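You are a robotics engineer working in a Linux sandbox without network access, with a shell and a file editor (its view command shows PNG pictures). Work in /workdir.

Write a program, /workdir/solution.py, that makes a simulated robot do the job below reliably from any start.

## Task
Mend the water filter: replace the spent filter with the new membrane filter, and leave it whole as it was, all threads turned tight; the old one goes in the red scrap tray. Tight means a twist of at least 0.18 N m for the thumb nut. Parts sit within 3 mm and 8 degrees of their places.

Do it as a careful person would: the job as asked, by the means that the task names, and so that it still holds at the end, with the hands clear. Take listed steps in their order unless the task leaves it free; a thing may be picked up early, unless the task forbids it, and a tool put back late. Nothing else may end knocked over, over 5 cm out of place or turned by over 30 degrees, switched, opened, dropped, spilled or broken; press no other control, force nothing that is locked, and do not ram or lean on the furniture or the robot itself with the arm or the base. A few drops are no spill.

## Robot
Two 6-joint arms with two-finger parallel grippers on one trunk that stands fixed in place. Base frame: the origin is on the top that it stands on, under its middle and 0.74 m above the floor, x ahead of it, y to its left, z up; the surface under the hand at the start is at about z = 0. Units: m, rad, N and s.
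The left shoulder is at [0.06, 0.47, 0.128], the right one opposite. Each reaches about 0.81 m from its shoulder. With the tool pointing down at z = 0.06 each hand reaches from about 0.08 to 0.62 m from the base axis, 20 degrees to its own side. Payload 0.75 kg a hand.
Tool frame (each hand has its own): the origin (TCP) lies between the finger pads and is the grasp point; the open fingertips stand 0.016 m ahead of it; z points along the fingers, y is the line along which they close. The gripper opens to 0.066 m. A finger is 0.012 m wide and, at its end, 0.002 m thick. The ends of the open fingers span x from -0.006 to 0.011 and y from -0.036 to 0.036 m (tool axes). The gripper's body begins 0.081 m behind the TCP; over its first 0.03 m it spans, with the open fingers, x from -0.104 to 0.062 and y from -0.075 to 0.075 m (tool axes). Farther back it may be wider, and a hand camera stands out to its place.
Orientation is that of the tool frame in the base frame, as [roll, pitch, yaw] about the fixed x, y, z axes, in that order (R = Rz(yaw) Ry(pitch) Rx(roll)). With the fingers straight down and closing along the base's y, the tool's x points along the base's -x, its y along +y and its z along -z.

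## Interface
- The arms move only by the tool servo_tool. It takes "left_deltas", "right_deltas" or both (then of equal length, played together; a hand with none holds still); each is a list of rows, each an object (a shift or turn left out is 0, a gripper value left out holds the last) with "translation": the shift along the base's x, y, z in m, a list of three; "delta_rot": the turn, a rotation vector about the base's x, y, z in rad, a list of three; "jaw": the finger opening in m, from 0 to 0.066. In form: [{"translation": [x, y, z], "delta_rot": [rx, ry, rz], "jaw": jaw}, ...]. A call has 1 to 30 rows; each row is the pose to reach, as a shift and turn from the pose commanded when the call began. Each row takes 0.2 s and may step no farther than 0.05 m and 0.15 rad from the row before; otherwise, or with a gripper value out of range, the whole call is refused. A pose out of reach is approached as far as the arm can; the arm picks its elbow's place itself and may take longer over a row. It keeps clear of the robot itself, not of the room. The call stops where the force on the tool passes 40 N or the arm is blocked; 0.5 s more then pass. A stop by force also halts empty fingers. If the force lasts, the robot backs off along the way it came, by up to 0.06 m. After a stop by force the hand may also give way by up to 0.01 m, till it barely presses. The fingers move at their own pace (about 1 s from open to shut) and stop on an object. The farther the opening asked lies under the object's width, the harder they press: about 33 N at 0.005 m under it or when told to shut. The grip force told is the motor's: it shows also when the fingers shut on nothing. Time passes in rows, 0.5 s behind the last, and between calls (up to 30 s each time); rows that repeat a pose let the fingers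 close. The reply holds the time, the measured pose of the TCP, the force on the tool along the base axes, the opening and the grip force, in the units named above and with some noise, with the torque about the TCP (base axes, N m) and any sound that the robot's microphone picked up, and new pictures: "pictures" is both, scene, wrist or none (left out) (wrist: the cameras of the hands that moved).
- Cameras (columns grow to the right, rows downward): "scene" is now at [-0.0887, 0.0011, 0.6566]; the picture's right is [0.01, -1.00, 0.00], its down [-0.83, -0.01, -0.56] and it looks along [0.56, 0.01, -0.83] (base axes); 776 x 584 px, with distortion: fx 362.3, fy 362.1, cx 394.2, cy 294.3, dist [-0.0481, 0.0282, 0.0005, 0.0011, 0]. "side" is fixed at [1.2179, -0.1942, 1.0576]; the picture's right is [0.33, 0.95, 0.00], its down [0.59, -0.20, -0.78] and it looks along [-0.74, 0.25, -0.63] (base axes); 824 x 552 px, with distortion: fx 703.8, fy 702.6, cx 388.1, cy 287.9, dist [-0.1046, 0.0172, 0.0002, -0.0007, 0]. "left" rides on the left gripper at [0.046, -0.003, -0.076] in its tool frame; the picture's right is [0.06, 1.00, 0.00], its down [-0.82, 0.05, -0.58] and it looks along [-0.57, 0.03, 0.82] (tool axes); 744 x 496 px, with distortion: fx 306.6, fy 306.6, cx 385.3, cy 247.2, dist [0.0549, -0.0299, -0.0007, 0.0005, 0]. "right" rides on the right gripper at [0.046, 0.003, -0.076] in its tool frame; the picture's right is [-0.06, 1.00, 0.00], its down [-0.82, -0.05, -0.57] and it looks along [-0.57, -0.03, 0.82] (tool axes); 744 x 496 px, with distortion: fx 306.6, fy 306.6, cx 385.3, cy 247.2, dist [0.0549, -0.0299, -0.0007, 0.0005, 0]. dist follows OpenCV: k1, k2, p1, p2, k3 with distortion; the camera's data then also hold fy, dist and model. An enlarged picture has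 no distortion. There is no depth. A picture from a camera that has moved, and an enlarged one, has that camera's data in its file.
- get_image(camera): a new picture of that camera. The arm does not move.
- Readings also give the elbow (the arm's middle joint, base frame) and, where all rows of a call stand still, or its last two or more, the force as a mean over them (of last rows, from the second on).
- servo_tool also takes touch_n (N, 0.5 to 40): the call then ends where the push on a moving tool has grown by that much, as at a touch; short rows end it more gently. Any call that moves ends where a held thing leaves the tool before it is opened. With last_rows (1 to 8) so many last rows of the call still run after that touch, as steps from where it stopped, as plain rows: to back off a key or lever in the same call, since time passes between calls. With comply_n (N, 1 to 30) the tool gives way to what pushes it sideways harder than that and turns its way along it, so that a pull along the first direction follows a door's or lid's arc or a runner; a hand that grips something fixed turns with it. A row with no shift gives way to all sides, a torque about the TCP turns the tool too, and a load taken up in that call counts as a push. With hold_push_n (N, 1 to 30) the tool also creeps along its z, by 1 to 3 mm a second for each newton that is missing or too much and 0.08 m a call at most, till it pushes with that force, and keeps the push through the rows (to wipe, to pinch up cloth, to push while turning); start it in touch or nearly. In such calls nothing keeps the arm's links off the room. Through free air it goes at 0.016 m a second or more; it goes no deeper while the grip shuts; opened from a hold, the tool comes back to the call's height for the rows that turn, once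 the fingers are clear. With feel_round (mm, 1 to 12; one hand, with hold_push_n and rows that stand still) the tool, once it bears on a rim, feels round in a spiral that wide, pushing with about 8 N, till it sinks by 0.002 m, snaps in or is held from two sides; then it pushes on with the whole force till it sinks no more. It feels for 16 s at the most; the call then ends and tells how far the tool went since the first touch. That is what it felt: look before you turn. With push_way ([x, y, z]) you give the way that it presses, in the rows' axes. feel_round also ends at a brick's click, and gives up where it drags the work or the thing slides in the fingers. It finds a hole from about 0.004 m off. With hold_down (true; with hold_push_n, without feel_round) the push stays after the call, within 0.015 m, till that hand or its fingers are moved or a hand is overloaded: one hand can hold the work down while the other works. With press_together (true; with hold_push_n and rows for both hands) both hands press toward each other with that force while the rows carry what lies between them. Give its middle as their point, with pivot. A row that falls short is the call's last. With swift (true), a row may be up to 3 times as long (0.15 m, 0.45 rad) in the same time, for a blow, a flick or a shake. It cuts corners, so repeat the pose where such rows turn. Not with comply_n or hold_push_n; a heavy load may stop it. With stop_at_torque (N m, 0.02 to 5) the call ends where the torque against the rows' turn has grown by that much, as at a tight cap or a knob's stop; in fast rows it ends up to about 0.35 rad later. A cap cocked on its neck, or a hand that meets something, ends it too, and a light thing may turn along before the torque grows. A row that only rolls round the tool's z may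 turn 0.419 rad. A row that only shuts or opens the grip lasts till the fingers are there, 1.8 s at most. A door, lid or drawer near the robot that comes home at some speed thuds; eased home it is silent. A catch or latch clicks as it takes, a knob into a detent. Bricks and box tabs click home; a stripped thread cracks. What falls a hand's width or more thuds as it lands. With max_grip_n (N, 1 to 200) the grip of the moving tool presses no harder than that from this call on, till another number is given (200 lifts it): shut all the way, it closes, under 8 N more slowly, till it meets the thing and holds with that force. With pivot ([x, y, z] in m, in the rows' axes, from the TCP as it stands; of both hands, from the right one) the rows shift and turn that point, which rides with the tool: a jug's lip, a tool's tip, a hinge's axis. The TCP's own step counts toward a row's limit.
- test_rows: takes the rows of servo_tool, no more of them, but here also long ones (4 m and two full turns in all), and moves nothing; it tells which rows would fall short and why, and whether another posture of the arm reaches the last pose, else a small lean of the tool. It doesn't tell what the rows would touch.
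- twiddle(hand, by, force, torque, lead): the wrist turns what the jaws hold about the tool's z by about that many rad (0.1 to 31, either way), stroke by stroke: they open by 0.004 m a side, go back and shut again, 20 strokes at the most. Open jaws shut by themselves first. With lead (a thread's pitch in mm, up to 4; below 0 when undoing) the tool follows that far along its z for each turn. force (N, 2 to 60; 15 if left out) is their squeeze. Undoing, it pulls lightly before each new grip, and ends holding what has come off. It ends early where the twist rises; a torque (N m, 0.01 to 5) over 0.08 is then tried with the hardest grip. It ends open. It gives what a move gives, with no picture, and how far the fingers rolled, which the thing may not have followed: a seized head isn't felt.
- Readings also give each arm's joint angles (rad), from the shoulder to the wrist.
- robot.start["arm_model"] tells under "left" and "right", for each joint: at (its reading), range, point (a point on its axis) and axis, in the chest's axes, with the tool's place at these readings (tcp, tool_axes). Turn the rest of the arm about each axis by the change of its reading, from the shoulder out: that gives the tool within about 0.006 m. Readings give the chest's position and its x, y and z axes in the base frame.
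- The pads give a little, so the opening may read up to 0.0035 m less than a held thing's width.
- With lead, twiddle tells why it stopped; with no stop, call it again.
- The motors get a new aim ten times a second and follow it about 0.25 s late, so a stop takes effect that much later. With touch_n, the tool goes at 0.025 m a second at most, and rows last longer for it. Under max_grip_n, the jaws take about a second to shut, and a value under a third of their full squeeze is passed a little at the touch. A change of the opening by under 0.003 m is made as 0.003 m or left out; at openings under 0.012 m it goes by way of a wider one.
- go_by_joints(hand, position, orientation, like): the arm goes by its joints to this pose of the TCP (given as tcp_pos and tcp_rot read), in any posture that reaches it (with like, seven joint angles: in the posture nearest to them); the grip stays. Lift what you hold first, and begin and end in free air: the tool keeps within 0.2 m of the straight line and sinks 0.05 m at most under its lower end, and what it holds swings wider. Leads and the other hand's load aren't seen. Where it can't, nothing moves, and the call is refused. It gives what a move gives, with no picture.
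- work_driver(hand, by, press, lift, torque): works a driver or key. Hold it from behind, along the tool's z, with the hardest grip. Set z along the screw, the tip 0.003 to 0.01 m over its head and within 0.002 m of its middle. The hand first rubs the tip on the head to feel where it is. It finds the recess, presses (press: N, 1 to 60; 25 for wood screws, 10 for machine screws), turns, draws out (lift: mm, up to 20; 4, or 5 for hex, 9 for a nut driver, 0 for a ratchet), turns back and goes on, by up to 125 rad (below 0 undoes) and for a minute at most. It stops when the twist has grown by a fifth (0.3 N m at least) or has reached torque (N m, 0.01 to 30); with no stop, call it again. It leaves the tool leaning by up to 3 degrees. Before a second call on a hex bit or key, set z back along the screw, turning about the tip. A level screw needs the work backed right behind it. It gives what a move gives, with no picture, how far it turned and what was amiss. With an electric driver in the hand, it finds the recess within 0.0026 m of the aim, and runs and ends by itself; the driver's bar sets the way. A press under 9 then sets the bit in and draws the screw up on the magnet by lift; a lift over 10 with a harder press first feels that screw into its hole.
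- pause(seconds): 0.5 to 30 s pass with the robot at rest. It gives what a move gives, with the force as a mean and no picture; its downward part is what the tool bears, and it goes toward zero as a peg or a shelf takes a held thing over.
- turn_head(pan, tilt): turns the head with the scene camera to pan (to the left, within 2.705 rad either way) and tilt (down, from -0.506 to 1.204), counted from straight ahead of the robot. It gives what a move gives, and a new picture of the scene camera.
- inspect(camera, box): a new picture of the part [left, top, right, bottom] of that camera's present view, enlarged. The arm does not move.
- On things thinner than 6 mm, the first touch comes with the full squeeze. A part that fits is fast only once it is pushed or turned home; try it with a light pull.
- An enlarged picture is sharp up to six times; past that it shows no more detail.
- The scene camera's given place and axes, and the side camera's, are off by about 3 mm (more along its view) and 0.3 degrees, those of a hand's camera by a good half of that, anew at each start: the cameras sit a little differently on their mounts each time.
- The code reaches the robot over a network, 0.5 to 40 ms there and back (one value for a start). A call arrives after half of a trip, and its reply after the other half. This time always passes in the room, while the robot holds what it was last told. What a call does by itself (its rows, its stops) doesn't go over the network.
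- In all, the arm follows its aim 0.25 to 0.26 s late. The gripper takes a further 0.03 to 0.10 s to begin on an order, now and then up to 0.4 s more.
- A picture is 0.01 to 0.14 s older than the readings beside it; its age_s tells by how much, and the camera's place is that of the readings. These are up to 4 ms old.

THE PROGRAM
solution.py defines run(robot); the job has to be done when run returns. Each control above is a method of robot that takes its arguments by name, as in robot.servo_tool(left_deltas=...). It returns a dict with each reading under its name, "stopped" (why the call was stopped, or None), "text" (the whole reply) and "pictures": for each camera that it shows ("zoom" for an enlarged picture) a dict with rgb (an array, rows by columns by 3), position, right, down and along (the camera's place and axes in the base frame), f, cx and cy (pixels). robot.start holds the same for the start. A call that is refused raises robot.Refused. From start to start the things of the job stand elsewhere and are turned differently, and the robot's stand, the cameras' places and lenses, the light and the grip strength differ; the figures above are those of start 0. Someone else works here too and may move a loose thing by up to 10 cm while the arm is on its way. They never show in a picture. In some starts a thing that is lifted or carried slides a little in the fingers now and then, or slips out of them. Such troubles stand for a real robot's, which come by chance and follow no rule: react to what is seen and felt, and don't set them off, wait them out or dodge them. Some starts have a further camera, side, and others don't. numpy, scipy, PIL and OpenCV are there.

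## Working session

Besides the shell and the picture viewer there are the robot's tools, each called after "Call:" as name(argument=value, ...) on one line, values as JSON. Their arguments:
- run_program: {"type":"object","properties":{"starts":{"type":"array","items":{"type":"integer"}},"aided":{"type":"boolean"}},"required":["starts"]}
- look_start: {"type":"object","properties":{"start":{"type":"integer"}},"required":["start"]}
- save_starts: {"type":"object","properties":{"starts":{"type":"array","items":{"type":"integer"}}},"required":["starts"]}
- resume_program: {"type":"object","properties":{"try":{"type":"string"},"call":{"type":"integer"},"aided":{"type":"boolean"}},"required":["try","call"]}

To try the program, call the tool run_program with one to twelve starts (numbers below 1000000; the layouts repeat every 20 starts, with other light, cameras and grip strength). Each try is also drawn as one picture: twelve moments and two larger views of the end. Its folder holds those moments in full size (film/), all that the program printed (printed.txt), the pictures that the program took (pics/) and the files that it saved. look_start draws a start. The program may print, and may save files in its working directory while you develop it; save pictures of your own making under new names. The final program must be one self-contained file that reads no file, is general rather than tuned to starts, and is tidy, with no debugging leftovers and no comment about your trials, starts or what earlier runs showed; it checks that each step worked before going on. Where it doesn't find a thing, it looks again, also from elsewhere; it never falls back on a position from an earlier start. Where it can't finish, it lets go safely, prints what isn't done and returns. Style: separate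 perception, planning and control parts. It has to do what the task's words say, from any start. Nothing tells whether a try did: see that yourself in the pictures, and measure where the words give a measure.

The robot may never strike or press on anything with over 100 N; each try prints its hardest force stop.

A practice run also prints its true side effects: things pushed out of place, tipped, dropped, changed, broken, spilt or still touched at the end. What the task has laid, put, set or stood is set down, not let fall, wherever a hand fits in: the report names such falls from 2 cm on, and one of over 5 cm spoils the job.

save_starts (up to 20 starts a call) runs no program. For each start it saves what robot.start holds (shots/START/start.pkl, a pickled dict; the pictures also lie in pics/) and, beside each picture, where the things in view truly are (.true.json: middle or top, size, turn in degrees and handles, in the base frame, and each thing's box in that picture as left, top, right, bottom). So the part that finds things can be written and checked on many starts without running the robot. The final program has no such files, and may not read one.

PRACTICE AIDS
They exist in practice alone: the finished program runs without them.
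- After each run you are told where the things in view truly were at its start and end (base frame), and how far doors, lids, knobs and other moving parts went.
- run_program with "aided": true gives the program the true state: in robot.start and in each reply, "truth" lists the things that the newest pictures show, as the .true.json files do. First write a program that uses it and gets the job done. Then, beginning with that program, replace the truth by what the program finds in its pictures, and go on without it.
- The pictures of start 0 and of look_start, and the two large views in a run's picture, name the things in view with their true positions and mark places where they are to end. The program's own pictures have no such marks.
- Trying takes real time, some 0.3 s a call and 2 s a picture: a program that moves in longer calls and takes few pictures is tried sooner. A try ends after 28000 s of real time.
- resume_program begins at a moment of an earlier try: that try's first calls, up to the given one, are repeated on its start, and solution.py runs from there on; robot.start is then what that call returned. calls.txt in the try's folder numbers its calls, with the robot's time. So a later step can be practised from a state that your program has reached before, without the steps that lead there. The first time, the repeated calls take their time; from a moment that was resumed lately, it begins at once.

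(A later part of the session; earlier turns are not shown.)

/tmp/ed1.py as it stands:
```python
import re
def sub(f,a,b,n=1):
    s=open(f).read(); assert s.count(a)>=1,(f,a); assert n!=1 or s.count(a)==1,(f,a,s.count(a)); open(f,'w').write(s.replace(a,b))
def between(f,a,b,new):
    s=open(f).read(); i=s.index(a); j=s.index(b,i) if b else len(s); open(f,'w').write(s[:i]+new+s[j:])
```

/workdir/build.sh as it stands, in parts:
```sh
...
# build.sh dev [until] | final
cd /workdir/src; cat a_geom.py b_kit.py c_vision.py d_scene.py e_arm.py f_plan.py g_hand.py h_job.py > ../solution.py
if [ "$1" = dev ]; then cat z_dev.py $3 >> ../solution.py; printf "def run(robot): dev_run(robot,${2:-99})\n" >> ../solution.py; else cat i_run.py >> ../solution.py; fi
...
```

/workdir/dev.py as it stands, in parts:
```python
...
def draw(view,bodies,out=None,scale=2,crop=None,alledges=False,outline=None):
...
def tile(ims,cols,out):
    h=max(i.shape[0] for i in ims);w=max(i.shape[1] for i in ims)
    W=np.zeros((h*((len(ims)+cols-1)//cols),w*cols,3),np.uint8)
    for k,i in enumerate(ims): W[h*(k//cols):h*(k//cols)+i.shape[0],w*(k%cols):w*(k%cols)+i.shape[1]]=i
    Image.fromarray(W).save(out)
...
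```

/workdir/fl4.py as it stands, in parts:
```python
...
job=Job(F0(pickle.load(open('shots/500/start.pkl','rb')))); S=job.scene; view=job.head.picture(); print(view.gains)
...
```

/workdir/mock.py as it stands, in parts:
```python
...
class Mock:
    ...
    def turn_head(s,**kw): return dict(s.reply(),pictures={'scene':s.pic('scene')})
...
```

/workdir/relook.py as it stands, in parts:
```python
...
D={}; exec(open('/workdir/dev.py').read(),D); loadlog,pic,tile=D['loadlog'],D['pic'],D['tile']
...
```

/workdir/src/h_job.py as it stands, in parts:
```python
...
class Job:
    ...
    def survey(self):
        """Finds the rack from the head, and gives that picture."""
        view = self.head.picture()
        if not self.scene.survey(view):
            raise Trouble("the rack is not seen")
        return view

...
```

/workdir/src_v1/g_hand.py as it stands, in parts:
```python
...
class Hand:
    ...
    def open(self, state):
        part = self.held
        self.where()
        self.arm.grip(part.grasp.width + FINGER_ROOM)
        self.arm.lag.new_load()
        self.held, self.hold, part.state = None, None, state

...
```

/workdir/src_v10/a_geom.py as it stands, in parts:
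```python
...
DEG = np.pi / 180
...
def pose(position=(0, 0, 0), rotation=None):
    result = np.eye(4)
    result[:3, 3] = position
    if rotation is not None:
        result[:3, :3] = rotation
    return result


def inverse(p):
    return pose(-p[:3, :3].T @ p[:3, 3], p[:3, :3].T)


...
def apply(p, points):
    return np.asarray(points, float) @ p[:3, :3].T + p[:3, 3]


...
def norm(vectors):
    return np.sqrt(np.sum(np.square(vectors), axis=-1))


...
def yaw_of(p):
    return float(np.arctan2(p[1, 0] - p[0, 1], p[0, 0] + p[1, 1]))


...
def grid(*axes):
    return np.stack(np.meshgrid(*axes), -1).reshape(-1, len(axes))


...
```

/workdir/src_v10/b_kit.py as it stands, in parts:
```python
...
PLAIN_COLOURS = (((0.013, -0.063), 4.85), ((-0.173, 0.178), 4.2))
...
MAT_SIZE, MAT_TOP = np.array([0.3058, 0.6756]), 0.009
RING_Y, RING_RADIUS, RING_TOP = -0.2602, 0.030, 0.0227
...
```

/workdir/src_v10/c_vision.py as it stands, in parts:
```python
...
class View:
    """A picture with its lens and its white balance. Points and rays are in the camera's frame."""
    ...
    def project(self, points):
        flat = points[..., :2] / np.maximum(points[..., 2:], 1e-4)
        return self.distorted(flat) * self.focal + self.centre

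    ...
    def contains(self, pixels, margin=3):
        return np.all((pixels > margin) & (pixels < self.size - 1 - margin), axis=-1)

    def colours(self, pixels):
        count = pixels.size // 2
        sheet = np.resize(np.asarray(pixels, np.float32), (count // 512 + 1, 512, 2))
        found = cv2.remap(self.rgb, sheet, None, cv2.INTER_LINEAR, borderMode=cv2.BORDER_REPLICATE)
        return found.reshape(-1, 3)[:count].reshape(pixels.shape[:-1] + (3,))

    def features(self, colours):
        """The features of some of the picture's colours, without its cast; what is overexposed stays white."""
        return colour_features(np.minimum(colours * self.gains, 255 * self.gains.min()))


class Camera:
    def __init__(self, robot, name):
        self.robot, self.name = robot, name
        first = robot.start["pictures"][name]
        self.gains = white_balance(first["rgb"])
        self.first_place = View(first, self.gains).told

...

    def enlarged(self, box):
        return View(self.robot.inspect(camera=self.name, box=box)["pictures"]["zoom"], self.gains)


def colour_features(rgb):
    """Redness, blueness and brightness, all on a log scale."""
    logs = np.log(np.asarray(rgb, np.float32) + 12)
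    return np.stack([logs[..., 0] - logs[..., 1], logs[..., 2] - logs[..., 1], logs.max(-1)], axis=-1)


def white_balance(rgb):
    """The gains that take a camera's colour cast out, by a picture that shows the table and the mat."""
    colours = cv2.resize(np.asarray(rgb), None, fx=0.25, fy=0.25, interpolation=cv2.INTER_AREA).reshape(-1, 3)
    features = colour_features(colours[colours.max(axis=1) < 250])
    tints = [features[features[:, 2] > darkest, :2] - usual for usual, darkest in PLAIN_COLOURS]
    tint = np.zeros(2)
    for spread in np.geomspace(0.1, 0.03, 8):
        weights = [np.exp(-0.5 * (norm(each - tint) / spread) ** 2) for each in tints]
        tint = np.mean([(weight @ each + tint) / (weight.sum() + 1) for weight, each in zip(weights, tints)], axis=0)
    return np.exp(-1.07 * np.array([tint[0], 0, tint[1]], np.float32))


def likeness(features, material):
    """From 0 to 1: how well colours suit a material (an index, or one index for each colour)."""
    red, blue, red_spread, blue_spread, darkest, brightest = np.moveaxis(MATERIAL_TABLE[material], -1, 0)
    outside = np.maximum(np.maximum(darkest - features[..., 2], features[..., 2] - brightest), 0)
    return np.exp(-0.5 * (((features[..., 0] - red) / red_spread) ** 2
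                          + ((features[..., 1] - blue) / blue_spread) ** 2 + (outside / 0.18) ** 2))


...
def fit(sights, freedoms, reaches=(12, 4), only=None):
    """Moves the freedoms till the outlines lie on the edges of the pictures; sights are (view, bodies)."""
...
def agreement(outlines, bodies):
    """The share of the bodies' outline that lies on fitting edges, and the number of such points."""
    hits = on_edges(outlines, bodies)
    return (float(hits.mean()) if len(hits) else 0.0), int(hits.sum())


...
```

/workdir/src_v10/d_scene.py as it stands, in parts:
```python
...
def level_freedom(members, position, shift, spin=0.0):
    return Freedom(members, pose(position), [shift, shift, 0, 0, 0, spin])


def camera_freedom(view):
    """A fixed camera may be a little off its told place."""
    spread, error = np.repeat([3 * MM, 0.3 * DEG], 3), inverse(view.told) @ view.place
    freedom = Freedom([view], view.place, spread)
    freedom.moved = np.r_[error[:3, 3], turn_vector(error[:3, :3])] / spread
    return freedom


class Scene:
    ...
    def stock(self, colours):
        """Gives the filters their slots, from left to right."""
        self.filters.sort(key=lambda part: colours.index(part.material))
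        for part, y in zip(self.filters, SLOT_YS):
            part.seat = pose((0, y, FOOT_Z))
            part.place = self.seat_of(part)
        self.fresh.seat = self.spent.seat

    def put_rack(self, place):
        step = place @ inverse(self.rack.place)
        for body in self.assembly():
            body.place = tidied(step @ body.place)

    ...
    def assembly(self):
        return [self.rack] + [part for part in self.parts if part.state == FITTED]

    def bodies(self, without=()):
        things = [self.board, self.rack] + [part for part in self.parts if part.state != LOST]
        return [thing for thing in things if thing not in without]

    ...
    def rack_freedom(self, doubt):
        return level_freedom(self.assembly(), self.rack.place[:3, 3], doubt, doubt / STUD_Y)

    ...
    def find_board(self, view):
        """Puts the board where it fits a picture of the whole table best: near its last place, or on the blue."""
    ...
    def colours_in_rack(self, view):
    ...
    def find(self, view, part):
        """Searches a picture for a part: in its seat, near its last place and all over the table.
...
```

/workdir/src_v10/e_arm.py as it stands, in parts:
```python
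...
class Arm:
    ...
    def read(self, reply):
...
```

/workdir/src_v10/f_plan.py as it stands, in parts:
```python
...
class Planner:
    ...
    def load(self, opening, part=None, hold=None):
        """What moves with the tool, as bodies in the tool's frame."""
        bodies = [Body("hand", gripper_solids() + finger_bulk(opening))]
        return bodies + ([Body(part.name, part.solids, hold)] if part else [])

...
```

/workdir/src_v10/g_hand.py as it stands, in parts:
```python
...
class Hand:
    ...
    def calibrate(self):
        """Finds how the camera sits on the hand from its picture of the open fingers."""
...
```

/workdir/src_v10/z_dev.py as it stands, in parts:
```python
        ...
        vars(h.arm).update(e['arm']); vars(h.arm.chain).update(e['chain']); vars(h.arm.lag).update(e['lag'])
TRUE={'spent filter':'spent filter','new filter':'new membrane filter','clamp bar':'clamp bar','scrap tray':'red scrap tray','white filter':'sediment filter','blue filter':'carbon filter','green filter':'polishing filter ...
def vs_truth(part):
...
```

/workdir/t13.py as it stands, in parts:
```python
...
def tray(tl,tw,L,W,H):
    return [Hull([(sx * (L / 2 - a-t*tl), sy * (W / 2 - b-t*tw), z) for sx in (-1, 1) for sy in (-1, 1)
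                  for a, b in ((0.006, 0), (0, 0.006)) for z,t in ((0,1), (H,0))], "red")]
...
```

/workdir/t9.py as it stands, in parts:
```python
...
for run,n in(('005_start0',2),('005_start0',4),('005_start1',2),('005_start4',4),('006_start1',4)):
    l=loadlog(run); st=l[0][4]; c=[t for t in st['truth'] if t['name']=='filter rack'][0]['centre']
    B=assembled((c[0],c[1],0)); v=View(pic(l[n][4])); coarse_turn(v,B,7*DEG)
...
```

View /workdir/runs/023_start134/pics/013_scene.png

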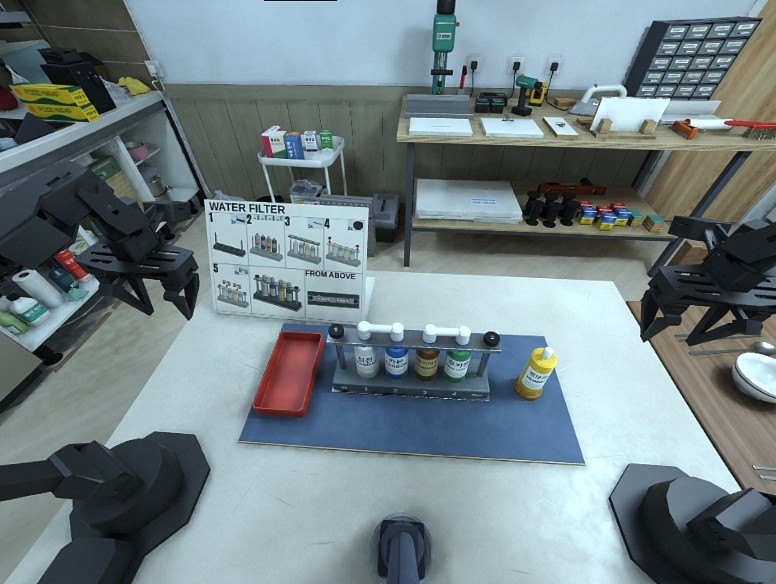

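```bash
cd /workdir; ls shots | tr '\n' ' '; echo; cat dev.py | head -60; ls -t t6*.py | head -8; head -30 t64.py
```

```text
0 1 10 11 12 13 134 14 15 16 17 18 19 2 3 4 5 500 501 502 503 504 505 506 507 508 509 510 511 512 513 514 515 516 517 518 519 520 521 522 523 524 525 526 527 528 529 530 531 532 533 534 535 536 537 538 539 540 541 542 543 544 545 546 547 548 549 550 551 552 553 554 555 556 557 558 559 6 7 8 9 
import pickle, json, glob, time, sys
import numpy as np, cv2
from PIL import Image
np.set_printoptions(precision=2,suppress=True,linewidth=200)
for f in ('a_geom','b_kit','c_vision','d_scene'): exec(open(f'/workdir/src/{f}.py').read())
def loadpic(base):
    base=base.replace('.png','')
    p=json.load(open(base+'.json')); p['rgb']=np.array(Image.open(base+'.png').convert('RGB')); return p
def assembled_old(rack=(0.32,-0.005,0)):
    K=pose(rack)
    B=[Body('kit',kit_solids(),K.copy()),Body('ring',ring_solids(),K.copy())]
    for i,m in enumerate(['white','blue','brown','green']):
        B.append(Body('f%d'%i,filter_solids(m),K@pose((0,(1.5-i)*d('pitch'),d('fil_z')))))
    B.append(Body('new',filter_solids('yellow'),K@pose((d('board_at'),d('ring_y'),d('board_z')))))
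    B.append(Body('bar',bar_solids(),K@pose((0,0,d('bar_z')))))
    for s in(-1,1):
        B.append(Body('nut%d'%s,nut_solids(),K@pose((0,s*d('stud_y'),d('nut_z')))))
        B.append(Body('link%d'%s,link_solids(),K@pose((0,s*d('pitch'),d('link_z')))))
    B.append(Body('tray',tray_solids(),K@pose((d('board_at'),d('tray_at'),d('board_z')))))
    return B
def draw(view,bodies,out=None,scale=2,crop=None,alledges=False,outline=None):
    im=view.rgb.astype(np.uint8)
    x0,y0,x1,y1=crop or (0,0,*view.size)
    im=cv2.resize(im[y0:y1,x0:x1],None,fx=scale,fy=scale,interpolation=cv2.INTER_CUBIC)
    def dot(p,c,r=1):
        q=((np.array(p)-(x0,y0)+0.5)*scale-0.5)
        if np.all(np.abs(q)<1e4): cv2.circle(im,tuple(int(round(v*16)) for v in q),int(r*16),c,-1,cv2.LINE_AA,4)
    if alledges:
        for b in bodies:
            eye=apply(inverse(b.place),view.place[:3,3])
            for s in b.solids:
                P=apply(inverse(view.place)@b.place,s.edges(eye)[0][::alledges])
                P=P[P[:,2]>0.4*norm(P)]
                if not len(P): continue
                dep,_,_=cast(view,bodies,unit(P))
                for p in view.project(P[dep>norm(P)-0.0006]): dot(p,(255,0,255),0.6)
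    else:
        o=outline
        if o is None: o=Outline(view,bodies); o.search(4)
        miss,w=o.match(0.8); off=o.offsets()
        for p,n,m,ww,f in zip(o.pixels,o.normal,miss,w,off):
            dot(p+n*f,(0,255,0) if abs(m)<0.5 and ww>0.1 else (255,255,0) if abs(m)<1.2 and ww>0.1 else (255,0,255),0.9)
    if out: Image.fromarray(im).save(out)
    return im
def tile(ims,cols,out):
    h=max(i.shape[0] for i in ims);w=max(i.shape[1] for i in ims)
    W=np.zeros((h*((len(ims)+cols-1)//cols),w*cols,3),np.uint8)
    for k,i in enumerate(ims): W[h*(k//cols):h*(k//cols)+i.shape[0],w*(k%cols):w*(k%cols)+i.shape[1]]=i
    Image.fromarray(W).save(out)
exec(open('/workdir/src/e_arm.py').read())
def loadlog(run):
    out=[]
    with open(sorted(glob.glob(f'/workdir/runs/{run}*/log.pkl'))[0],'rb') as f:
        while True:
            try: out.append(pickle.load(f))
            except EOFError: return out
def pic(r,cam=None):
    p=dict(r['pictures'][cam] if cam else list(r['pictures'].values())[0]); p['rgb']=cv2.imdecode(p['rgb'],1); return p
def tool(r,h): return pose(r[h+'_tcp_pos'],Rotation.from_euler('xyz',r[h+'_tcp_rot']).as_matrix())
def fmt(v,k=1e3): return '['+' '.join('%.1f'%(x*k) for x in np.ravel(v))+']'
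t67.py
t66.py
t65.py
t64.py
t63.py
t62.py
t61.py
t60.py
import sys; A=sys.argv[1:]; sys.argv=sys.argv[:1]
exec(open('relook.py').read().split("if __name__")[0])
ims=[]
for run,side in [a.split(':') for a in A]:
    L,K,F=setup(run)
    job=Job(F); h=job.hands[side]
    n=[k for k in sorted(K) if K[k][1]==side][0]
    view=View(pic(L[n][4]),h.camera.gains)
    for which in (0,1):
        view.place=h.told_mount.copy()
        fingers=Body('fingers',finger_solids(h.arm.width,traced=True))
        if which:
            fr=Freedom([view], view.place, [2 * MM, 2 * MM, 3 * MM] + [0.2 * DEG] * 3)
            o=fit([(view,[fingers])],[fr],(16,8,4,2))
            builtins.print(run,side,h.arm.width,agreement(o,[fingers]),fmt((view.place-h.told_mount)[:3,3]),fmt(np.sqrt(np.diag(fr.cover))[:3]))
        ims.append(draw(view,[fingers],scale=1))
tile(ims,2,'/workdir/v/a.png')
```

```bash
cd /workdir; export OMP_NUM_THREADS=1; cat > t73.py <<'EOF'
import sys; A=sys.argv[1:]; sys.argv=sys.argv[:1]
exec(open('relook.py').read().split("if __name__")[0])
P=builtins.print
first=D['loadpic']('runs/023_start134/pics/000_scene.png'); g=white_balance(first['rgb']); P('gains',g)
ims=[]
for n in ('001','013'):
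    view=View(D['loadpic'](f'runs/023_start134/pics/{n}_scene.png'),g); S=Scene()
    S.find_board(view); P('board',S.board.place[:3,3],yaw_of(S.board.place)/DEG)
    board,eye=S.board.place,view.place
    for spot in [(0,0,0),(0.04,0,0)]:
        S.board.place,view.place=board,eye; S.put_rack(board@pose(spot))
        for doubt, reaches in ((0.03, (24, 12, 6)), (0.005, (6, 3))):
            fr=[camera_freedom(view), level_freedom([S.board], board[:3, 3], 0.005, 0.02)]
            o=fit([(view,S.bodies())],fr+[S.rack_freedom(doubt)],reaches); S.stock(S.colours_in_rack(view))
        P(spot,S.board.place[:3,3]*1e3,S.rack.place[:3,3]*1e3,yaw_of(S.rack.place)/DEG,agreement(o,[S.board]),agreement(o,S.assembly()),[p.material for p in S.filters])
        P([(b.name,)+agreement(o,[b]) for b in S.assembly()])
        if spot[0]==0: ims.append(draw(view,S.bodies(),scale=3,crop=(225,300,600,480)))
    for name,px in dict(table=(300,500),mat=(400,430),base=(410,393),bar=(380,341),link=(380,328),white=(367,352),tray=(290,370)).items():
        P(name,view.colours(np.array([px],float))[0],view.features(view.colours(np.array([px],float)))[0])
tile(ims,1,'v/a.png')
EOF
python3 t73.py
```

```text
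gains [1.  1.  1.1]
board [ 0.31 -0.01  0.  ] 0.12726258505241736
(0, 0, 0) [309.29  -5.84   0.  ] [319.28  -6.06   0.  ] 0.10690324134525649 (0.8243243243243243, 305) (0.34701492537313433, 93) ['white', 'blue', 'brown', 'green']
[('rack', 0.07407407407407407, 2), ('clamp bar', 0.11627906976744186, 5), ('white filter', 0.38095238095238093, 8), ('blue filter', 0.42105263157894735, 8), ('spent filter', 0.29411764705882354, 5), ('green filter', 0.45, 9), ('left stud', 0.8, 4), ('right stud', 0.75, 3), ('left thumb nut', 0.38095238095238093, 8), ('right thumb nut', 0.55, 11), ('left pipe link', 0.2777777777777778, 10), ('right pipe link', 0.5714285714285714, 20)]
(0.04, 0, 0) [308.87  -5.5    0.  ] [345.82  -8.     0.  ] -9.990292541791943 (0.8169761273209549, 308) (0.1532567049808429, 40) ['brown', 'blue', 'white', 'green']
[('rack', 0.13333333333333333, 4), ('clamp bar', 0.12244897959183673, 6), ('white filter', 0.15789473684210525, 3), ('blue filter', 0.29411764705882354, 5), ('spent filter', 0.05555555555555555, 1), ('green filter', 0.1111111111111111, 2), ('left stud', 0.25, 1), ('right stud', 0.4, 2), ('left thumb nut', 0.0, 0), ('right thumb nut', 0.6, 12), ('left pipe link', 0.09090909090909091, 3), ('right pipe link', 0.03125, 1)]
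table [170. 193. 198.] [-0.12  0.11  5.43]
mat [ 72. 108. 148.] [-0.36  0.37  5.16]
base [40. 53. 63.] [-0.23  0.22  4.39]
bar [72. 88. 97.] [-0.18  0.17  4.77]
link [216. 249. 255.] [-0.14  0.02  5.58]
white [139. 165. 176.] [-0.16  0.15  5.32]
tray [151.  84.  87.] [0.53 0.11 5.09]
board [ 0.31 -0.    0.  ] 0.1528023608730054
(0, 0, 0) [309.58  -5.     0.  ] [319.48  -5.34   0.  ] 0.08352535882916634 (0.8059299191374663, 299) (0.3295880149812734, 88) ['white', 'blue', 'brown', 'green']
[('rack', 0.037037037037037035, 1), ('clamp bar', 0.1590909090909091, 7), ('white filter', 0.3333333333333333, 7), ('blue filter', 0.42105263157894735, 8), ('spent filter', 0.29411764705882354, 5), ('green filter', 0.5, 10), ('left stud', 0.8, 4), ('right stud', 1.0, 4), ('left thumb nut', 0.25, 5), ('right thumb nut', 0.5263157894736842, 10), ('left pipe link', 0.2777777777777778, 10), ('right pipe link', 0.4857142857142857, 17)]
(0.04, 0, 0) [310.02  -4.87   0.  ] [319.92  -5.22   0.  ] 0.11548592169104677 (0.8032345013477089, 298) (0.34765625, 89) ['white', 'blue', 'brown', 'green']
[('rack', 0.07142857142857142, 2), ('clamp bar', 0.16666666666666666, 7), ('white filter', 0.25, 4), ('blue filter', 0.5294117647058824, 9), ('spent filter', 0.25, 4), ('green filter', 0.5263157894736842, 10), ('left stud', 0.75, 3), ('right stud', 1.0, 5), ('left thumb nut', 0.2222222222222222, 4), ('right thumb nut', 0.65, 13), ('left pipe link', 0.34285714285714286, 12), ('right pipe link', 0.4444444444444444, 16)]
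table [168. 190. 194.] [-0.12  0.11  5.41]
mat [ 55.  84. 118.] [-0.36  0.39  4.95]
base [37. 48. 56.] [-0.21  0.2   4.3 ]
bar [66. 81. 90.] [-0.18  0.17  4.71]
link [212. 246. 254.] [-0.14  0.03  5.58]
white [134. 160. 171.] [-0.17  0.15  5.3 ]
tray [149.  81.  83.] [0.55 0.1  5.08]
```

View /workdir/v/a.png

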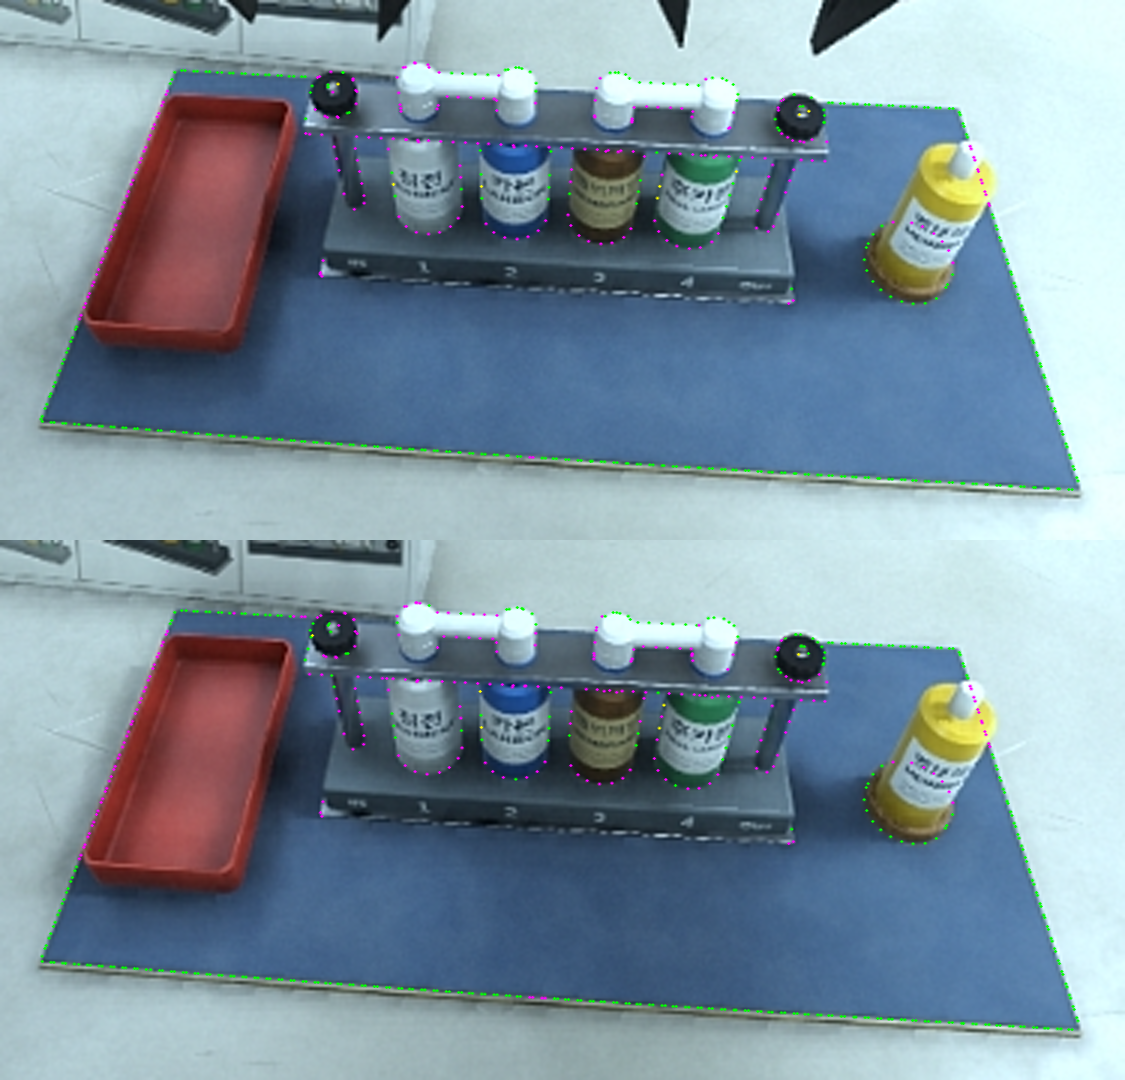

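Call:
save_starts(starts=[600,601,602,603,604,605,606,607,608,609,610,611,612,613,614,615,616,617,618,619])

```text
shots/600: start.pkl, pics/000_scene.true.json, pics/000_right.true.json, pics/000_left.true.json, pics/000_side.true.json
shots/601: start.pkl, pics/000_scene.true.json, pics/000_right.true.json, pics/000_left.true.json, pics/000_side.true.json
shots/602: start.pkl, pics/000_scene.true.json, pics/000_right.true.json, pics/000_left.true.json, pics/000_side.true.json
shots/603: start.pkl, pics/000_scene.true.json, pics/000_right.true.json, pics/000_left.true.json, pics/000_side.true.json
shots/604: start.pkl, pics/000_scene.true.json, pics/000_right.true.json, pics/000_left.true.json, pics/000_side.true.json
shots/605: start.pkl, pics/000_scene.true.json, pics/000_right.true.json, pics/000_left.true.json, pics/000_side.true.json
shots/606: start.pkl, pics/000_scene.true.json, pics/000_right.true.json, pics/000_left.true.json, pics/000_side.true.json
shots/607: start.pkl, pics/000_scene.true.json, pics/000_right.true.json, pics/000_left.true.json, pics/000_side.true.json
shots/608: start.pkl, pics/000_scene.true.json, pics/000_right.true.json, pics/000_left.true.json, pics/000_side.true.json
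shots/609: start.pkl, pics/000_scene.true.json, pics/000_right.true.json, pics/000_left.true.json, pics/000_side.true.json
shots/610: start.pkl, pics/000_scene.true.json, pics/000_right.true.json, pics/000_left.true.json, pics/000_side.true.json
shots/611: start.pkl, pics/000_scene.true.json, pics/000_right.true.json, pics/000_left.true.json, pics/000_side.true.json
shots/612: start.pkl, pics/000_scene.true.json, pics/000_right.true.json, pics/000_left.true.json, pics/000_side.true.json
shots/613: start.pkl, pics/000_scene.true.json, pics/000_right.true.json, pics/000_left.true.json, pics/000_side.true.json
shots/614: start.pkl, pics/000_scene.true.json, pics/000_right.true.json, pics/000_left.true.json, pics/000_side.true.json
shots/615: start.pkl, pics/000_scene.true.json, pics/000_right.true.json, pics/000_left.true.json, pics/000_side.true.json
shots/616: start.pkl, pics/000_scene.true.json, pics/000_right.true.json, pics/000_left.true.json, pics/000_side.true.json
shots/617: start.pkl, pics/000_scene.true.json, pics/000_right.true.json, pics/000_left.true.json, pics/000_side.true.json
shots/618: start.pkl, pics/000_scene.true.json, pics/000_right.true.json, pics/000_left.true.json, pics/000_side.true.json
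shots/619: start.pkl, pics/000_scene.true.json, pics/000_right.true.json, pics/000_left.true.json, pics/000_side.true.json
```

```bash
cd /workdir; cat wb3.py | head -50; cat src/i_run.py; df -h . | tail -1; du -sh shots/600
```

```text
import pickle,numpy as np,cv2
np.set_printoptions(precision=3,suppress=True,linewidth=200)
S=pickle.load(open('v/small.pkl','rb'))
def feats(rgb):
    l=np.log(rgb.astype(np.float32)+12); return np.stack([l[...,0]-l[...,1],l[...,2]-l[...,1],l.max(-1)],-1).reshape(-1,3)
def mode(ch,start,rad):
    c=np.array(start,float)
    for r in rad:
        w=np.exp(-0.5*np.sum(((ch-c)/r)**2,1)); c=w@ch/w.sum()
    return c,w
R=[]
for n,p in S:
    for c in p:
        f=feats(p[c]); ok=p[c].reshape(-1,3).max(1)<250
        pale=f[ok&(f[:,2]>4.85)]
        t,w=mode(pale[:,:2],(0.02,-0.07),np.geomspace(0.15,0.03,8))
        mid=f[(f[:,2]>4.2)&ok]
        m,w2=mode(mid[:,:2],t+(-0.25,0.3),np.geomspace(0.08,0.04,6))
        R.append((n,('scene','left','right').index(c),*t,w@pale[:,2]/w.sum(),w.sum()/len(f),*m,w2@mid[:,2]/w2.sum(),w2.sum()/len(f),1-ok.mean()))
R=np.array(R)
for k in range(3):
    a=R[R[:,1]==k]; print(k,'mean',a[:,2:].mean(0),'\n  sd',a[:,2:].std(0),'\n min',a[:,2:].min(0),'\n max',a[:,2:].max(0),'\n mat-table',(a[:,6:8]-a[:,2:4]).mean(0),(a[:,6:8]-a[:,2:4]).std(0), 'slopes',[np.polyfit(a[:,2+j],a[:,6+j],1)[0] for j in (0,1)])
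print(R[np.isin(R[:,0],(-69,-70))])
d=R[:,6:8]-R[:,2:4]; d-=d.mean(0); print(R[np.argsort(-np.abs(d).max(1))[:12]])


def run(robot):
    job = Job(robot)
    steps = job.steps()
    for number, step in enumerate(steps):
        if not job.perform(*step):
            job.give_up()
            print("Not done: " + "; ".join(text for text, _, _ in steps[number:]) + ".")
            return
    print("The water filter is mended.")
/dev/vda        252G  4.9G   77G   6% /
7.1M	shots/600
```

```bash
cd /workdir; export OMP_NUM_THREADS=1; cat > wb4.py <<'EOF'
# truth of the colour cast: median tint of pixels that truly show the table and the mat
import sys; A=sys.argv[1:]; sys.argv=sys.argv[:1]
exec(open('relook.py').read().split("if __name__")[0])
import json
P=builtins.print
def start(n): return pickle.load(open(f'shots/{n}/start.pkl','rb'))
def truth(n): return {t['name']:t for t in json.load(open(f'shots/{n}/pics/000_scene.true.json'))}
def true_tint(p,tr):
    v=View(p,np.ones(3,np.float32)); c=np.array(tr['blue kit board']['centre'])*(1,1,0)
    out=[]
    for name,pts in (('table',np.vstack([grid(np.arange(-0.23,-0.175,0.005),np.r_[np.arange(-0.3,-0.08,0.005),np.arange(0.08,0.3,0.005)],[0]),grid(np.arange(0.18,0.3,0.005),np.arange(-0.35,0.05,0.005),[0]),grid(np.arange(-0.1,0.15,0.005),np.r_[np.arange(0.36,0.42,0.005),np.arange(-0.42,-0.36,0.005)],[0])])),
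                     ('mat',grid(np.arange(-0.135,0.135,0.004),np.arange(-0.32,0.2,0.004),[MAT_TOP]))):
        q=apply(inverse(v.place),pts+c); px=v.project(q); ok=v.contains(px)&(q[:,2]>0.4*norm(q))
        col=v.colours(px[ok]); f=colour_features(col); sat=col.max(1)>=250
        f=f[(f[:,2]>4.3)&~sat]
        if name=='mat': f=f[(f[:,1]-f[:,0]>0.15+(out[1]-out[0]))&(f[:,1]-f[:,0]<0.8+(out[1]-out[0]))]
        m=np.median(f,axis=0) if len(f)>20 else np.full(3,np.nan)
        out+=[*m,len(f)]
    return np.array(out)
if __name__=='__main__':
    G=pickle.load(open('v/tints.pkl','rb')) if os.path.exists('v/tints.pkl') else {}
    R=[]
    for n in sorted(map(int,os.listdir('shots'))):
        s=start(n); tr=truth(n)
        for k,c in enumerate(('scene','left','right')):
            p=s['pictures'][c]
            if (n,c) not in G: G[n,c]=true_tint(p,tr)
            g=Camera(type('R',(),dict(start=s)),c).gains; est=-np.log(g[[0,2]])/1.07
            t=G[n,c]; a=t[:2]-PLAIN_COLOURS[0][0]; b=t[4:6]-PLAIN_COLOURS[1][0]
            R.append((n,k,*est,*a,*b,t[2],t[6],t[3],t[7],np.nanmin([norm(est-a),norm(est-b),norm(est-(a+b)/2)])))
    pickle.dump(G,open('v/tints.pkl','wb')); R=np.array(R)
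    np.set_printoptions(precision=3)
    for k in range(3):
        a=R[R[:,1]==k]; P(k,len(a),'mean',np.nanmean(a[:,2:],0),'\n sd',np.nanstd(a[:,2:],0),'\n min',np.nanmin(a[:,2:],0),'\n max',np.nanmax(a[:,2:],0))
    P(R[np.argsort(-R[:,-1])[:8]])
EOF
python3 wb4.py
```

```text
Traceback (most recent call last):
  File "/workdir/wb4.py", line 24, in <module>
    s=start(n); tr=truth(n)
                   ~~~~~^^^
  File "/workdir/wb4.py", line 7, in truth
    def truth(n): return {t['name']:t for t in json.load(open(f'shots/{n}/pics/000_scene.true.json'))}
                          ~^^^^^^^^
TypeError: string indices must be integers, not 'str'
```

```bash
cd /workdir; export OMP_NUM_THREADS=1; head -c 300 shots/0/pics/000_scene.true.json; echo; sed -i "s|for t in json.load(open(f'shots/{n}/pics/000_scene.true.json'))}|for t in json.load(open(f'shots/{n}/pics/000_scene.true.json'))['things']}|" wb4.py; python3 wb4.py
```

```text
{"time_s": 0.0, "things": [{"name": "sediment filter", "centre": [0.32, 0.09, 0.098], "size": [0.048, 0.048, 0.149], "yaw": -90.0, "tilt": 0, "foot_top_z": [0.023, 0.172], "box": [336, 271, 365, 305]}, {"name": "carbon filter", "centre": [0.32, 0.027, 0.098], "size": [0.048, 0.048, 0.149], "yaw": -9
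0 101 mean [   0.006   -0.008    0.002   -0.007    0.002   -0.006    5.457    4.963 3286.426 6216.05     0.01 ] 
 sd [   0.027    0.032    0.03     0.031    0.034    0.034    0.055    0.08  1030.841  232.315    0.032] 
 min [  -0.049   -0.086   -0.137   -0.079   -0.149   -0.086    5.305    4.733  354.    5595.       0.   ] 
 max [   0.092    0.054    0.094    0.083    0.095    0.088    5.55     5.175 4176.    6733.       0.219]
1 101 mean [   0.003    0.       0.008   -0.01     0.011   -0.009    5.408    4.986  983.307 3813.04     0.009] 
 sd [  0.033   0.03    0.031   0.029   0.035   0.031   0.128   0.101 249.681 570.86    0.003] 
 min [  -0.09    -0.079   -0.081   -0.09    -0.083   -0.085    4.482    4.768  170.    1142.       0.001] 
 max [   0.099    0.077    0.104    0.067    0.109    0.065    5.542    5.407 1355.    4857.       0.017]
2 101 mean [  -0.002    0.003    0.004   -0.009   -0.      -0.002    5.42     4.921 1912.881 4370.356    0.006] 
 sd [  0.029   0.03    0.028   0.029   0.032   0.033   0.121   0.092 567.028 377.864   0.003] 
 min [  -0.071   -0.065   -0.06    -0.068   -0.078   -0.079    4.495    4.688   96.    3490.       0.001] 
 max [   0.069    0.074    0.073    0.055    0.072    0.076    5.557    5.141 2390.    5416.       0.02 ]
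[[ 134.       0.       0.004   -0.086   -0.137    0.083   -0.149    0.088    5.451    5.052 3081.    6359.       0.219]
 [ 617.       0.       0.039   -0.079   -0.079    0.058   -0.089    0.06     5.483    5.061 2499.    6261.       0.181]
 [ 500.       0.       0.062   -0.078   -0.049    0.051   -0.063    0.058    5.468    4.958 4072.    6332.       0.17 ]
 [ 542.       0.      -0.004   -0.007   -0.036    0.017   -0.032    0.017    5.481    5.055 2634.    6496.       0.037]
 [   1.       0.       0.002    0.036   -0.02     0.043   -0.028    0.054    5.346    4.87  4176.    6070.       0.023]
 [ 523.       0.       0.015   -0.013   -0.009    0.004   -0.001    0.       5.507    5.024 4139.    6491.       0.021]
 [   5.       2.      -0.016   -0.008   -0.01    -0.027   -0.005   -0.025    5.542    5.136  571.    5010.       0.02 ]
 [ 505.       2.      -0.023    0.021   -0.011    0.004   -0.019    0.004    5.233    5.125   99.    4631.       0.017]]
```

```bash
cd /workdir/src; export OMP_NUM_THREADS=1; python3 - <<'EOF'
exec(open('/tmp/ed1.py').read())
between('c_vision.py','def white_balance(rgb):','def likeness(','''def white_balance(picture):
    """The gains that take a camera's colour cast out, by what a picture shows of the table before the robot.
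    The cast is the tint that suits both the table's colour and the mat's."""
    view = View(picture, np.ones(3))
    seen = apply(inverse(view.place), grid(np.arange(0.05, 0.6, 0.004), np.arange(-0.45, 0.45, 0.004), [0]))
    pixels = view.project(seen)
    colours = view.colours(pixels[view.contains(pixels) & (seen[:, 2] > 0.4 * norm(seen))])
    features = colour_features(colours[colours.max(axis=1) < 250])
    edges = np.linspace(-0.3, 0.3, 151)
    tints = (edges[1:] + edges[:-1]) / 2
    support = np.exp(-0.5 * np.add.outer(tints ** 2, tints ** 2) / 0.12 ** 2)
    for usual, darkest in PLAIN_COLOURS:
        counts = np.histogram2d(*(features[features[:, 2] > darkest, :2] - usual).T, [edges, edges])[0]
        support *= cv2.GaussianBlur(counts, (0, 0), 6) + 0.01
    red, blue = tints[list(np.unravel_index(np.argmax(support), support.shape))]
    return np.exp(-1.07 * np.array([red, 0, blue], np.float32))


''')
sub('c_vision.py','self.gains = white_balance(first["rgb"])','self.gains = white_balance(first)')
sub('c_vision.py','''    def enlarged(self, box):
''','''    def turned(self, pan, tilt):
        """Turns the head that bears this camera, balances its colours anew and gives its picture."""
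        picture = self.robot.turn_head(pan=pan, tilt=tilt)["pictures"][self.name]
        self.gains = white_balance(picture)
        return View(picture, self.gains)

    def enlarged(self, box):
''')
EOF
cd ..; python3 wb4.py; cat > t74.py <<'EOF'
# first-look perception on all saved starts: survey margins, tray, finger calibration
import sys; B=sys.argv[1:]; sys.argv=sys.argv[:1]
exec(open('wb4.py').read().split("if __name__=='__main__':\n    G")[0])
class Still:
    Refused=Exception
    def __init__(s,st): s.start=st
    def get_image(s,camera): return {'pictures':{camera:s.start['pictures'][camera]}}
ns=[n for n in sorted(map(int,os.listdir('shots'))) if int(B[0])<=n<=int(B[1])][int(B[2])::int(B[3])]
for n in ns:
    st=start(n); tr=truth(n); job=Job(Still(st)); S=job.scene; t0=time.time()
    view=job.head.picture(); ok=S.survey(view)
    o=fit([(view,S.bodies())],[camera_freedom(view)],(3,))
    for part, y in ((S.tray, -RING_Y), (S.fresh, RING_Y)): part.place = S.board.place @ pose((0, y, MAT_TOP))
    a=S.find(view,S.tray); txt=''
    for h in job.hands.values():
        h.calibrate()
        txt+=' | %s %d mount %.1f %.2f/%d'%(h.side[0],h.mount is not h.told_mount,norm((h.mount-h.told_mount)[:3,3])*1e3,*agreement(h.outlines,S.bodies()))
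    P(n,ok,'board %.2f rack %.2f'%(agreement(o,[S.board])[0],agreement(o,S.assembly())[0]),fmt(S.rack.place[:2,3]-tr['filter rack']['centre'][:2]),''.join(p.material[1] for p in S.filters),
      'tray',a,fmt(S.tray.place[:2,3]-tr['red scrap tray']['centre'][:2]),txt,'t%.0f'%(time.time()-t0),flush=True)
EOF
(python3 t74.py 0 9999 0 2 > v/s0.txt 2>&1 & python3 t74.py 0 9999 1 2 > v/s1.txt 2>&1; wait); cat v/s0.txt v/s1.txt | sort -k6,6n | head -14; cat v/s0.txt v/s1.txt | wc -l; grep -h False v/s?.txt; grep -hE "^(134|617|500) " v/s?.txt
```

```text
0 101 mean [  -0.001   -0.002    0.002   -0.007    0.002   -0.006    5.457    4.963 3286.426 6216.05     0.004] 
 sd [   0.031    0.031    0.03     0.031    0.034    0.034    0.055    0.08  1030.841  232.315    0.002] 
 min [  -0.142   -0.074   -0.137   -0.079   -0.149   -0.086    5.305    4.733  354.    5595.       0.001] 
 max [   0.09     0.09     0.094    0.083    0.095    0.088    5.55     5.175 4176.    6733.       0.011]
1 101 mean [   0.004   -0.002    0.008   -0.01     0.011   -0.009    5.408    4.986  983.307 3813.04     0.007] 
 sd [  0.032   0.03    0.031   0.029   0.035   0.031   0.128   0.101 249.681 570.86    0.003] 
 min [  -0.086   -0.078   -0.081   -0.09    -0.083   -0.085    4.482    4.768  170.    1142.       0.002] 
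 max [   0.098    0.07     0.104    0.067    0.109    0.065    5.542    5.407 1355.    4857.       0.015]
2 101 mean [  -0.      -0.001    0.004   -0.009   -0.      -0.002    5.42     4.921 1912.881 4370.356    0.004] 
 sd [  0.029   0.03    0.028   0.029   0.032   0.033   0.121   0.092 567.028 377.864   0.003] 
 min [  -0.066   -0.07    -0.06    -0.068   -0.078   -0.079    4.495    4.688   96.    3490.       0.   ] 
 max [   0.07     0.066    0.073    0.055    0.072    0.076    5.557    5.141 2390.    5416.       0.028]
[[ 505.       2.      -0.03     0.03    -0.011    0.004   -0.019    0.004    5.233    5.125   99.    4631.       0.028]
 [ 525.       1.       0.03    -0.042    0.036   -0.057    0.04    -0.053    5.509    4.945  743.    4006.       0.015]
 [ 543.       1.       0.086   -0.058    0.092   -0.073    0.1     -0.063    5.419    4.768 1178.    3746.       0.014]
 [ 512.       1.       0.098   -0.078    0.104   -0.09     0.109   -0.085    5.468    4.804 1199.    4142.       0.013]
 [ 507.       1.       0.034   -0.002    0.042   -0.024    0.045   -0.008    5.398    4.861 1150.    4146.       0.013]
 [ 542.       1.       0.01     0.002    0.018   -0.008    0.02    -0.007    5.454    5.098  479.    4178.       0.013]
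 [  18.       1.       0.038   -0.022    0.048   -0.028    0.05    -0.034    5.235    5.179  170.    3281.       0.012]
 [ 600.       1.       0.046   -0.05     0.049   -0.061    0.066   -0.057    5.389    4.78  1158.    4188.       0.011]]
505 True board 0.83 rack 0.85 [2.3 -0.3] hlrr tray True [3.0 -0.9]  | l 1 mount 2.1 0.80/652 | r 1 mount 4.1 0.82/673 t4
516 True board 0.84 rack 0.85 [-6.8 0.9] hlrr tray True [-6.7 0.3]  | l 1 mount 2.6 0.74/686 | r 1 mount 2.1 0.85/741 t4
529 True board 0.84 rack 0.85 [2.6 -3.1] hlrr tray True [1.9 -4.2]  | l 1 mount 3.9 0.81/676 | r 1 mount 4.7 0.75/655 t4
507 True board 0.83 rack 0.87 [3.3 2.9] hlrr tray True [4.2 2.1]  | l 1 mount 3.1 0.83/770 | r 1 mount 3.0 0.79/670 t4
554 True board 0.83 rack 0.87 [2.4 -1.9] hlrr tray True [2.2 -1.7]  | l 1 mount 2.7 0.81/611 | r 1 mount 0.5 0.80/691 t4
525 True board 0.83 rack 0.88 [0.1 -1.0] hlrr tray True [0.1 -2.0]  | l 1 mount 2.6 0.86/691 | r 1 mount 1.4 0.76/626 t4
538 True board 0.83 rack 0.88 [1.5 3.0] hlrr tray True [2.2 2.3]  | l 1 mount 0.3 0.85/741 | r 1 mount 1.9 0.79/693 t5
603 True board 0.83 rack 0.88 [5.4 0.2] hlrr tray True [5.1 -0.6]  | l 1 mount 2.0 0.89/734 | r 1 mount 0.6 0.80/644 t4
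537 True board 0.83 rack 0.89 [-4.9 -2.4] hlrr tray True [-5.6 -2.7]  | l 1 mount 2.7 0.91/845 | r 1 mount 0.4 0.83/797 t4
604 True board 0.82 rack 0.89 [3.5 -0.8] hlrr tray True [1.6 -0.5]  | l 1 mount 4.3 0.85/237 | r 1 mount 1.6 0.77/629 t4
14 True board 0.83 rack 0.90 [-2.2 -2.7] hlrr tray True [-2.9 -3.5]  | l 1 mount 3.2 0.81/634 | r 1 mount 4.3 0.76/636 t4
15 True board 0.83 rack 0.90 [-2.3 4.4] hlrr tray True [-2.8 4.0]  | l 1 mount 4.9 0.82/704 | r 1 mount 1.0 0.82/705 t4
18 True board 0.84 rack 0.90 [-1.8 -3.3] hlrr tray True [-0.4 -4.4]  | l 1 mount 1.1 0.83/654 | r 1 mount 1.9 0.77/662 t4
500 True board 0.83 rack 0.90 [2.9 -0.4] hlrr tray True [2.5 -1.1]  | l 1 mount 2.9 0.84/672 | r 1 mount 0.4 0.75/596 t4
101
134 True board 0.84 rack 0.94 [-0.8 0.1] hlrr tray True [-1.4 -0.4]  | l 1 mount 1.3 0.91/634 | r 1 mount 1.5 0.78/682 t5
617 True board 0.83 rack 0.93 [2.9 -2.1] hlrr tray True [3.0 -3.4]  | l 1 mount 4.0 0.89/749 | r 1 mount 3.0 0.77/743 t4
500 True board 0.83 rack 0.90 [2.9 -0.4] hlrr tray True [2.5 -1.1]  | l 1 mount 2.9 0.84/672 | r 1 mount 0.4 0.75/596 t4
```

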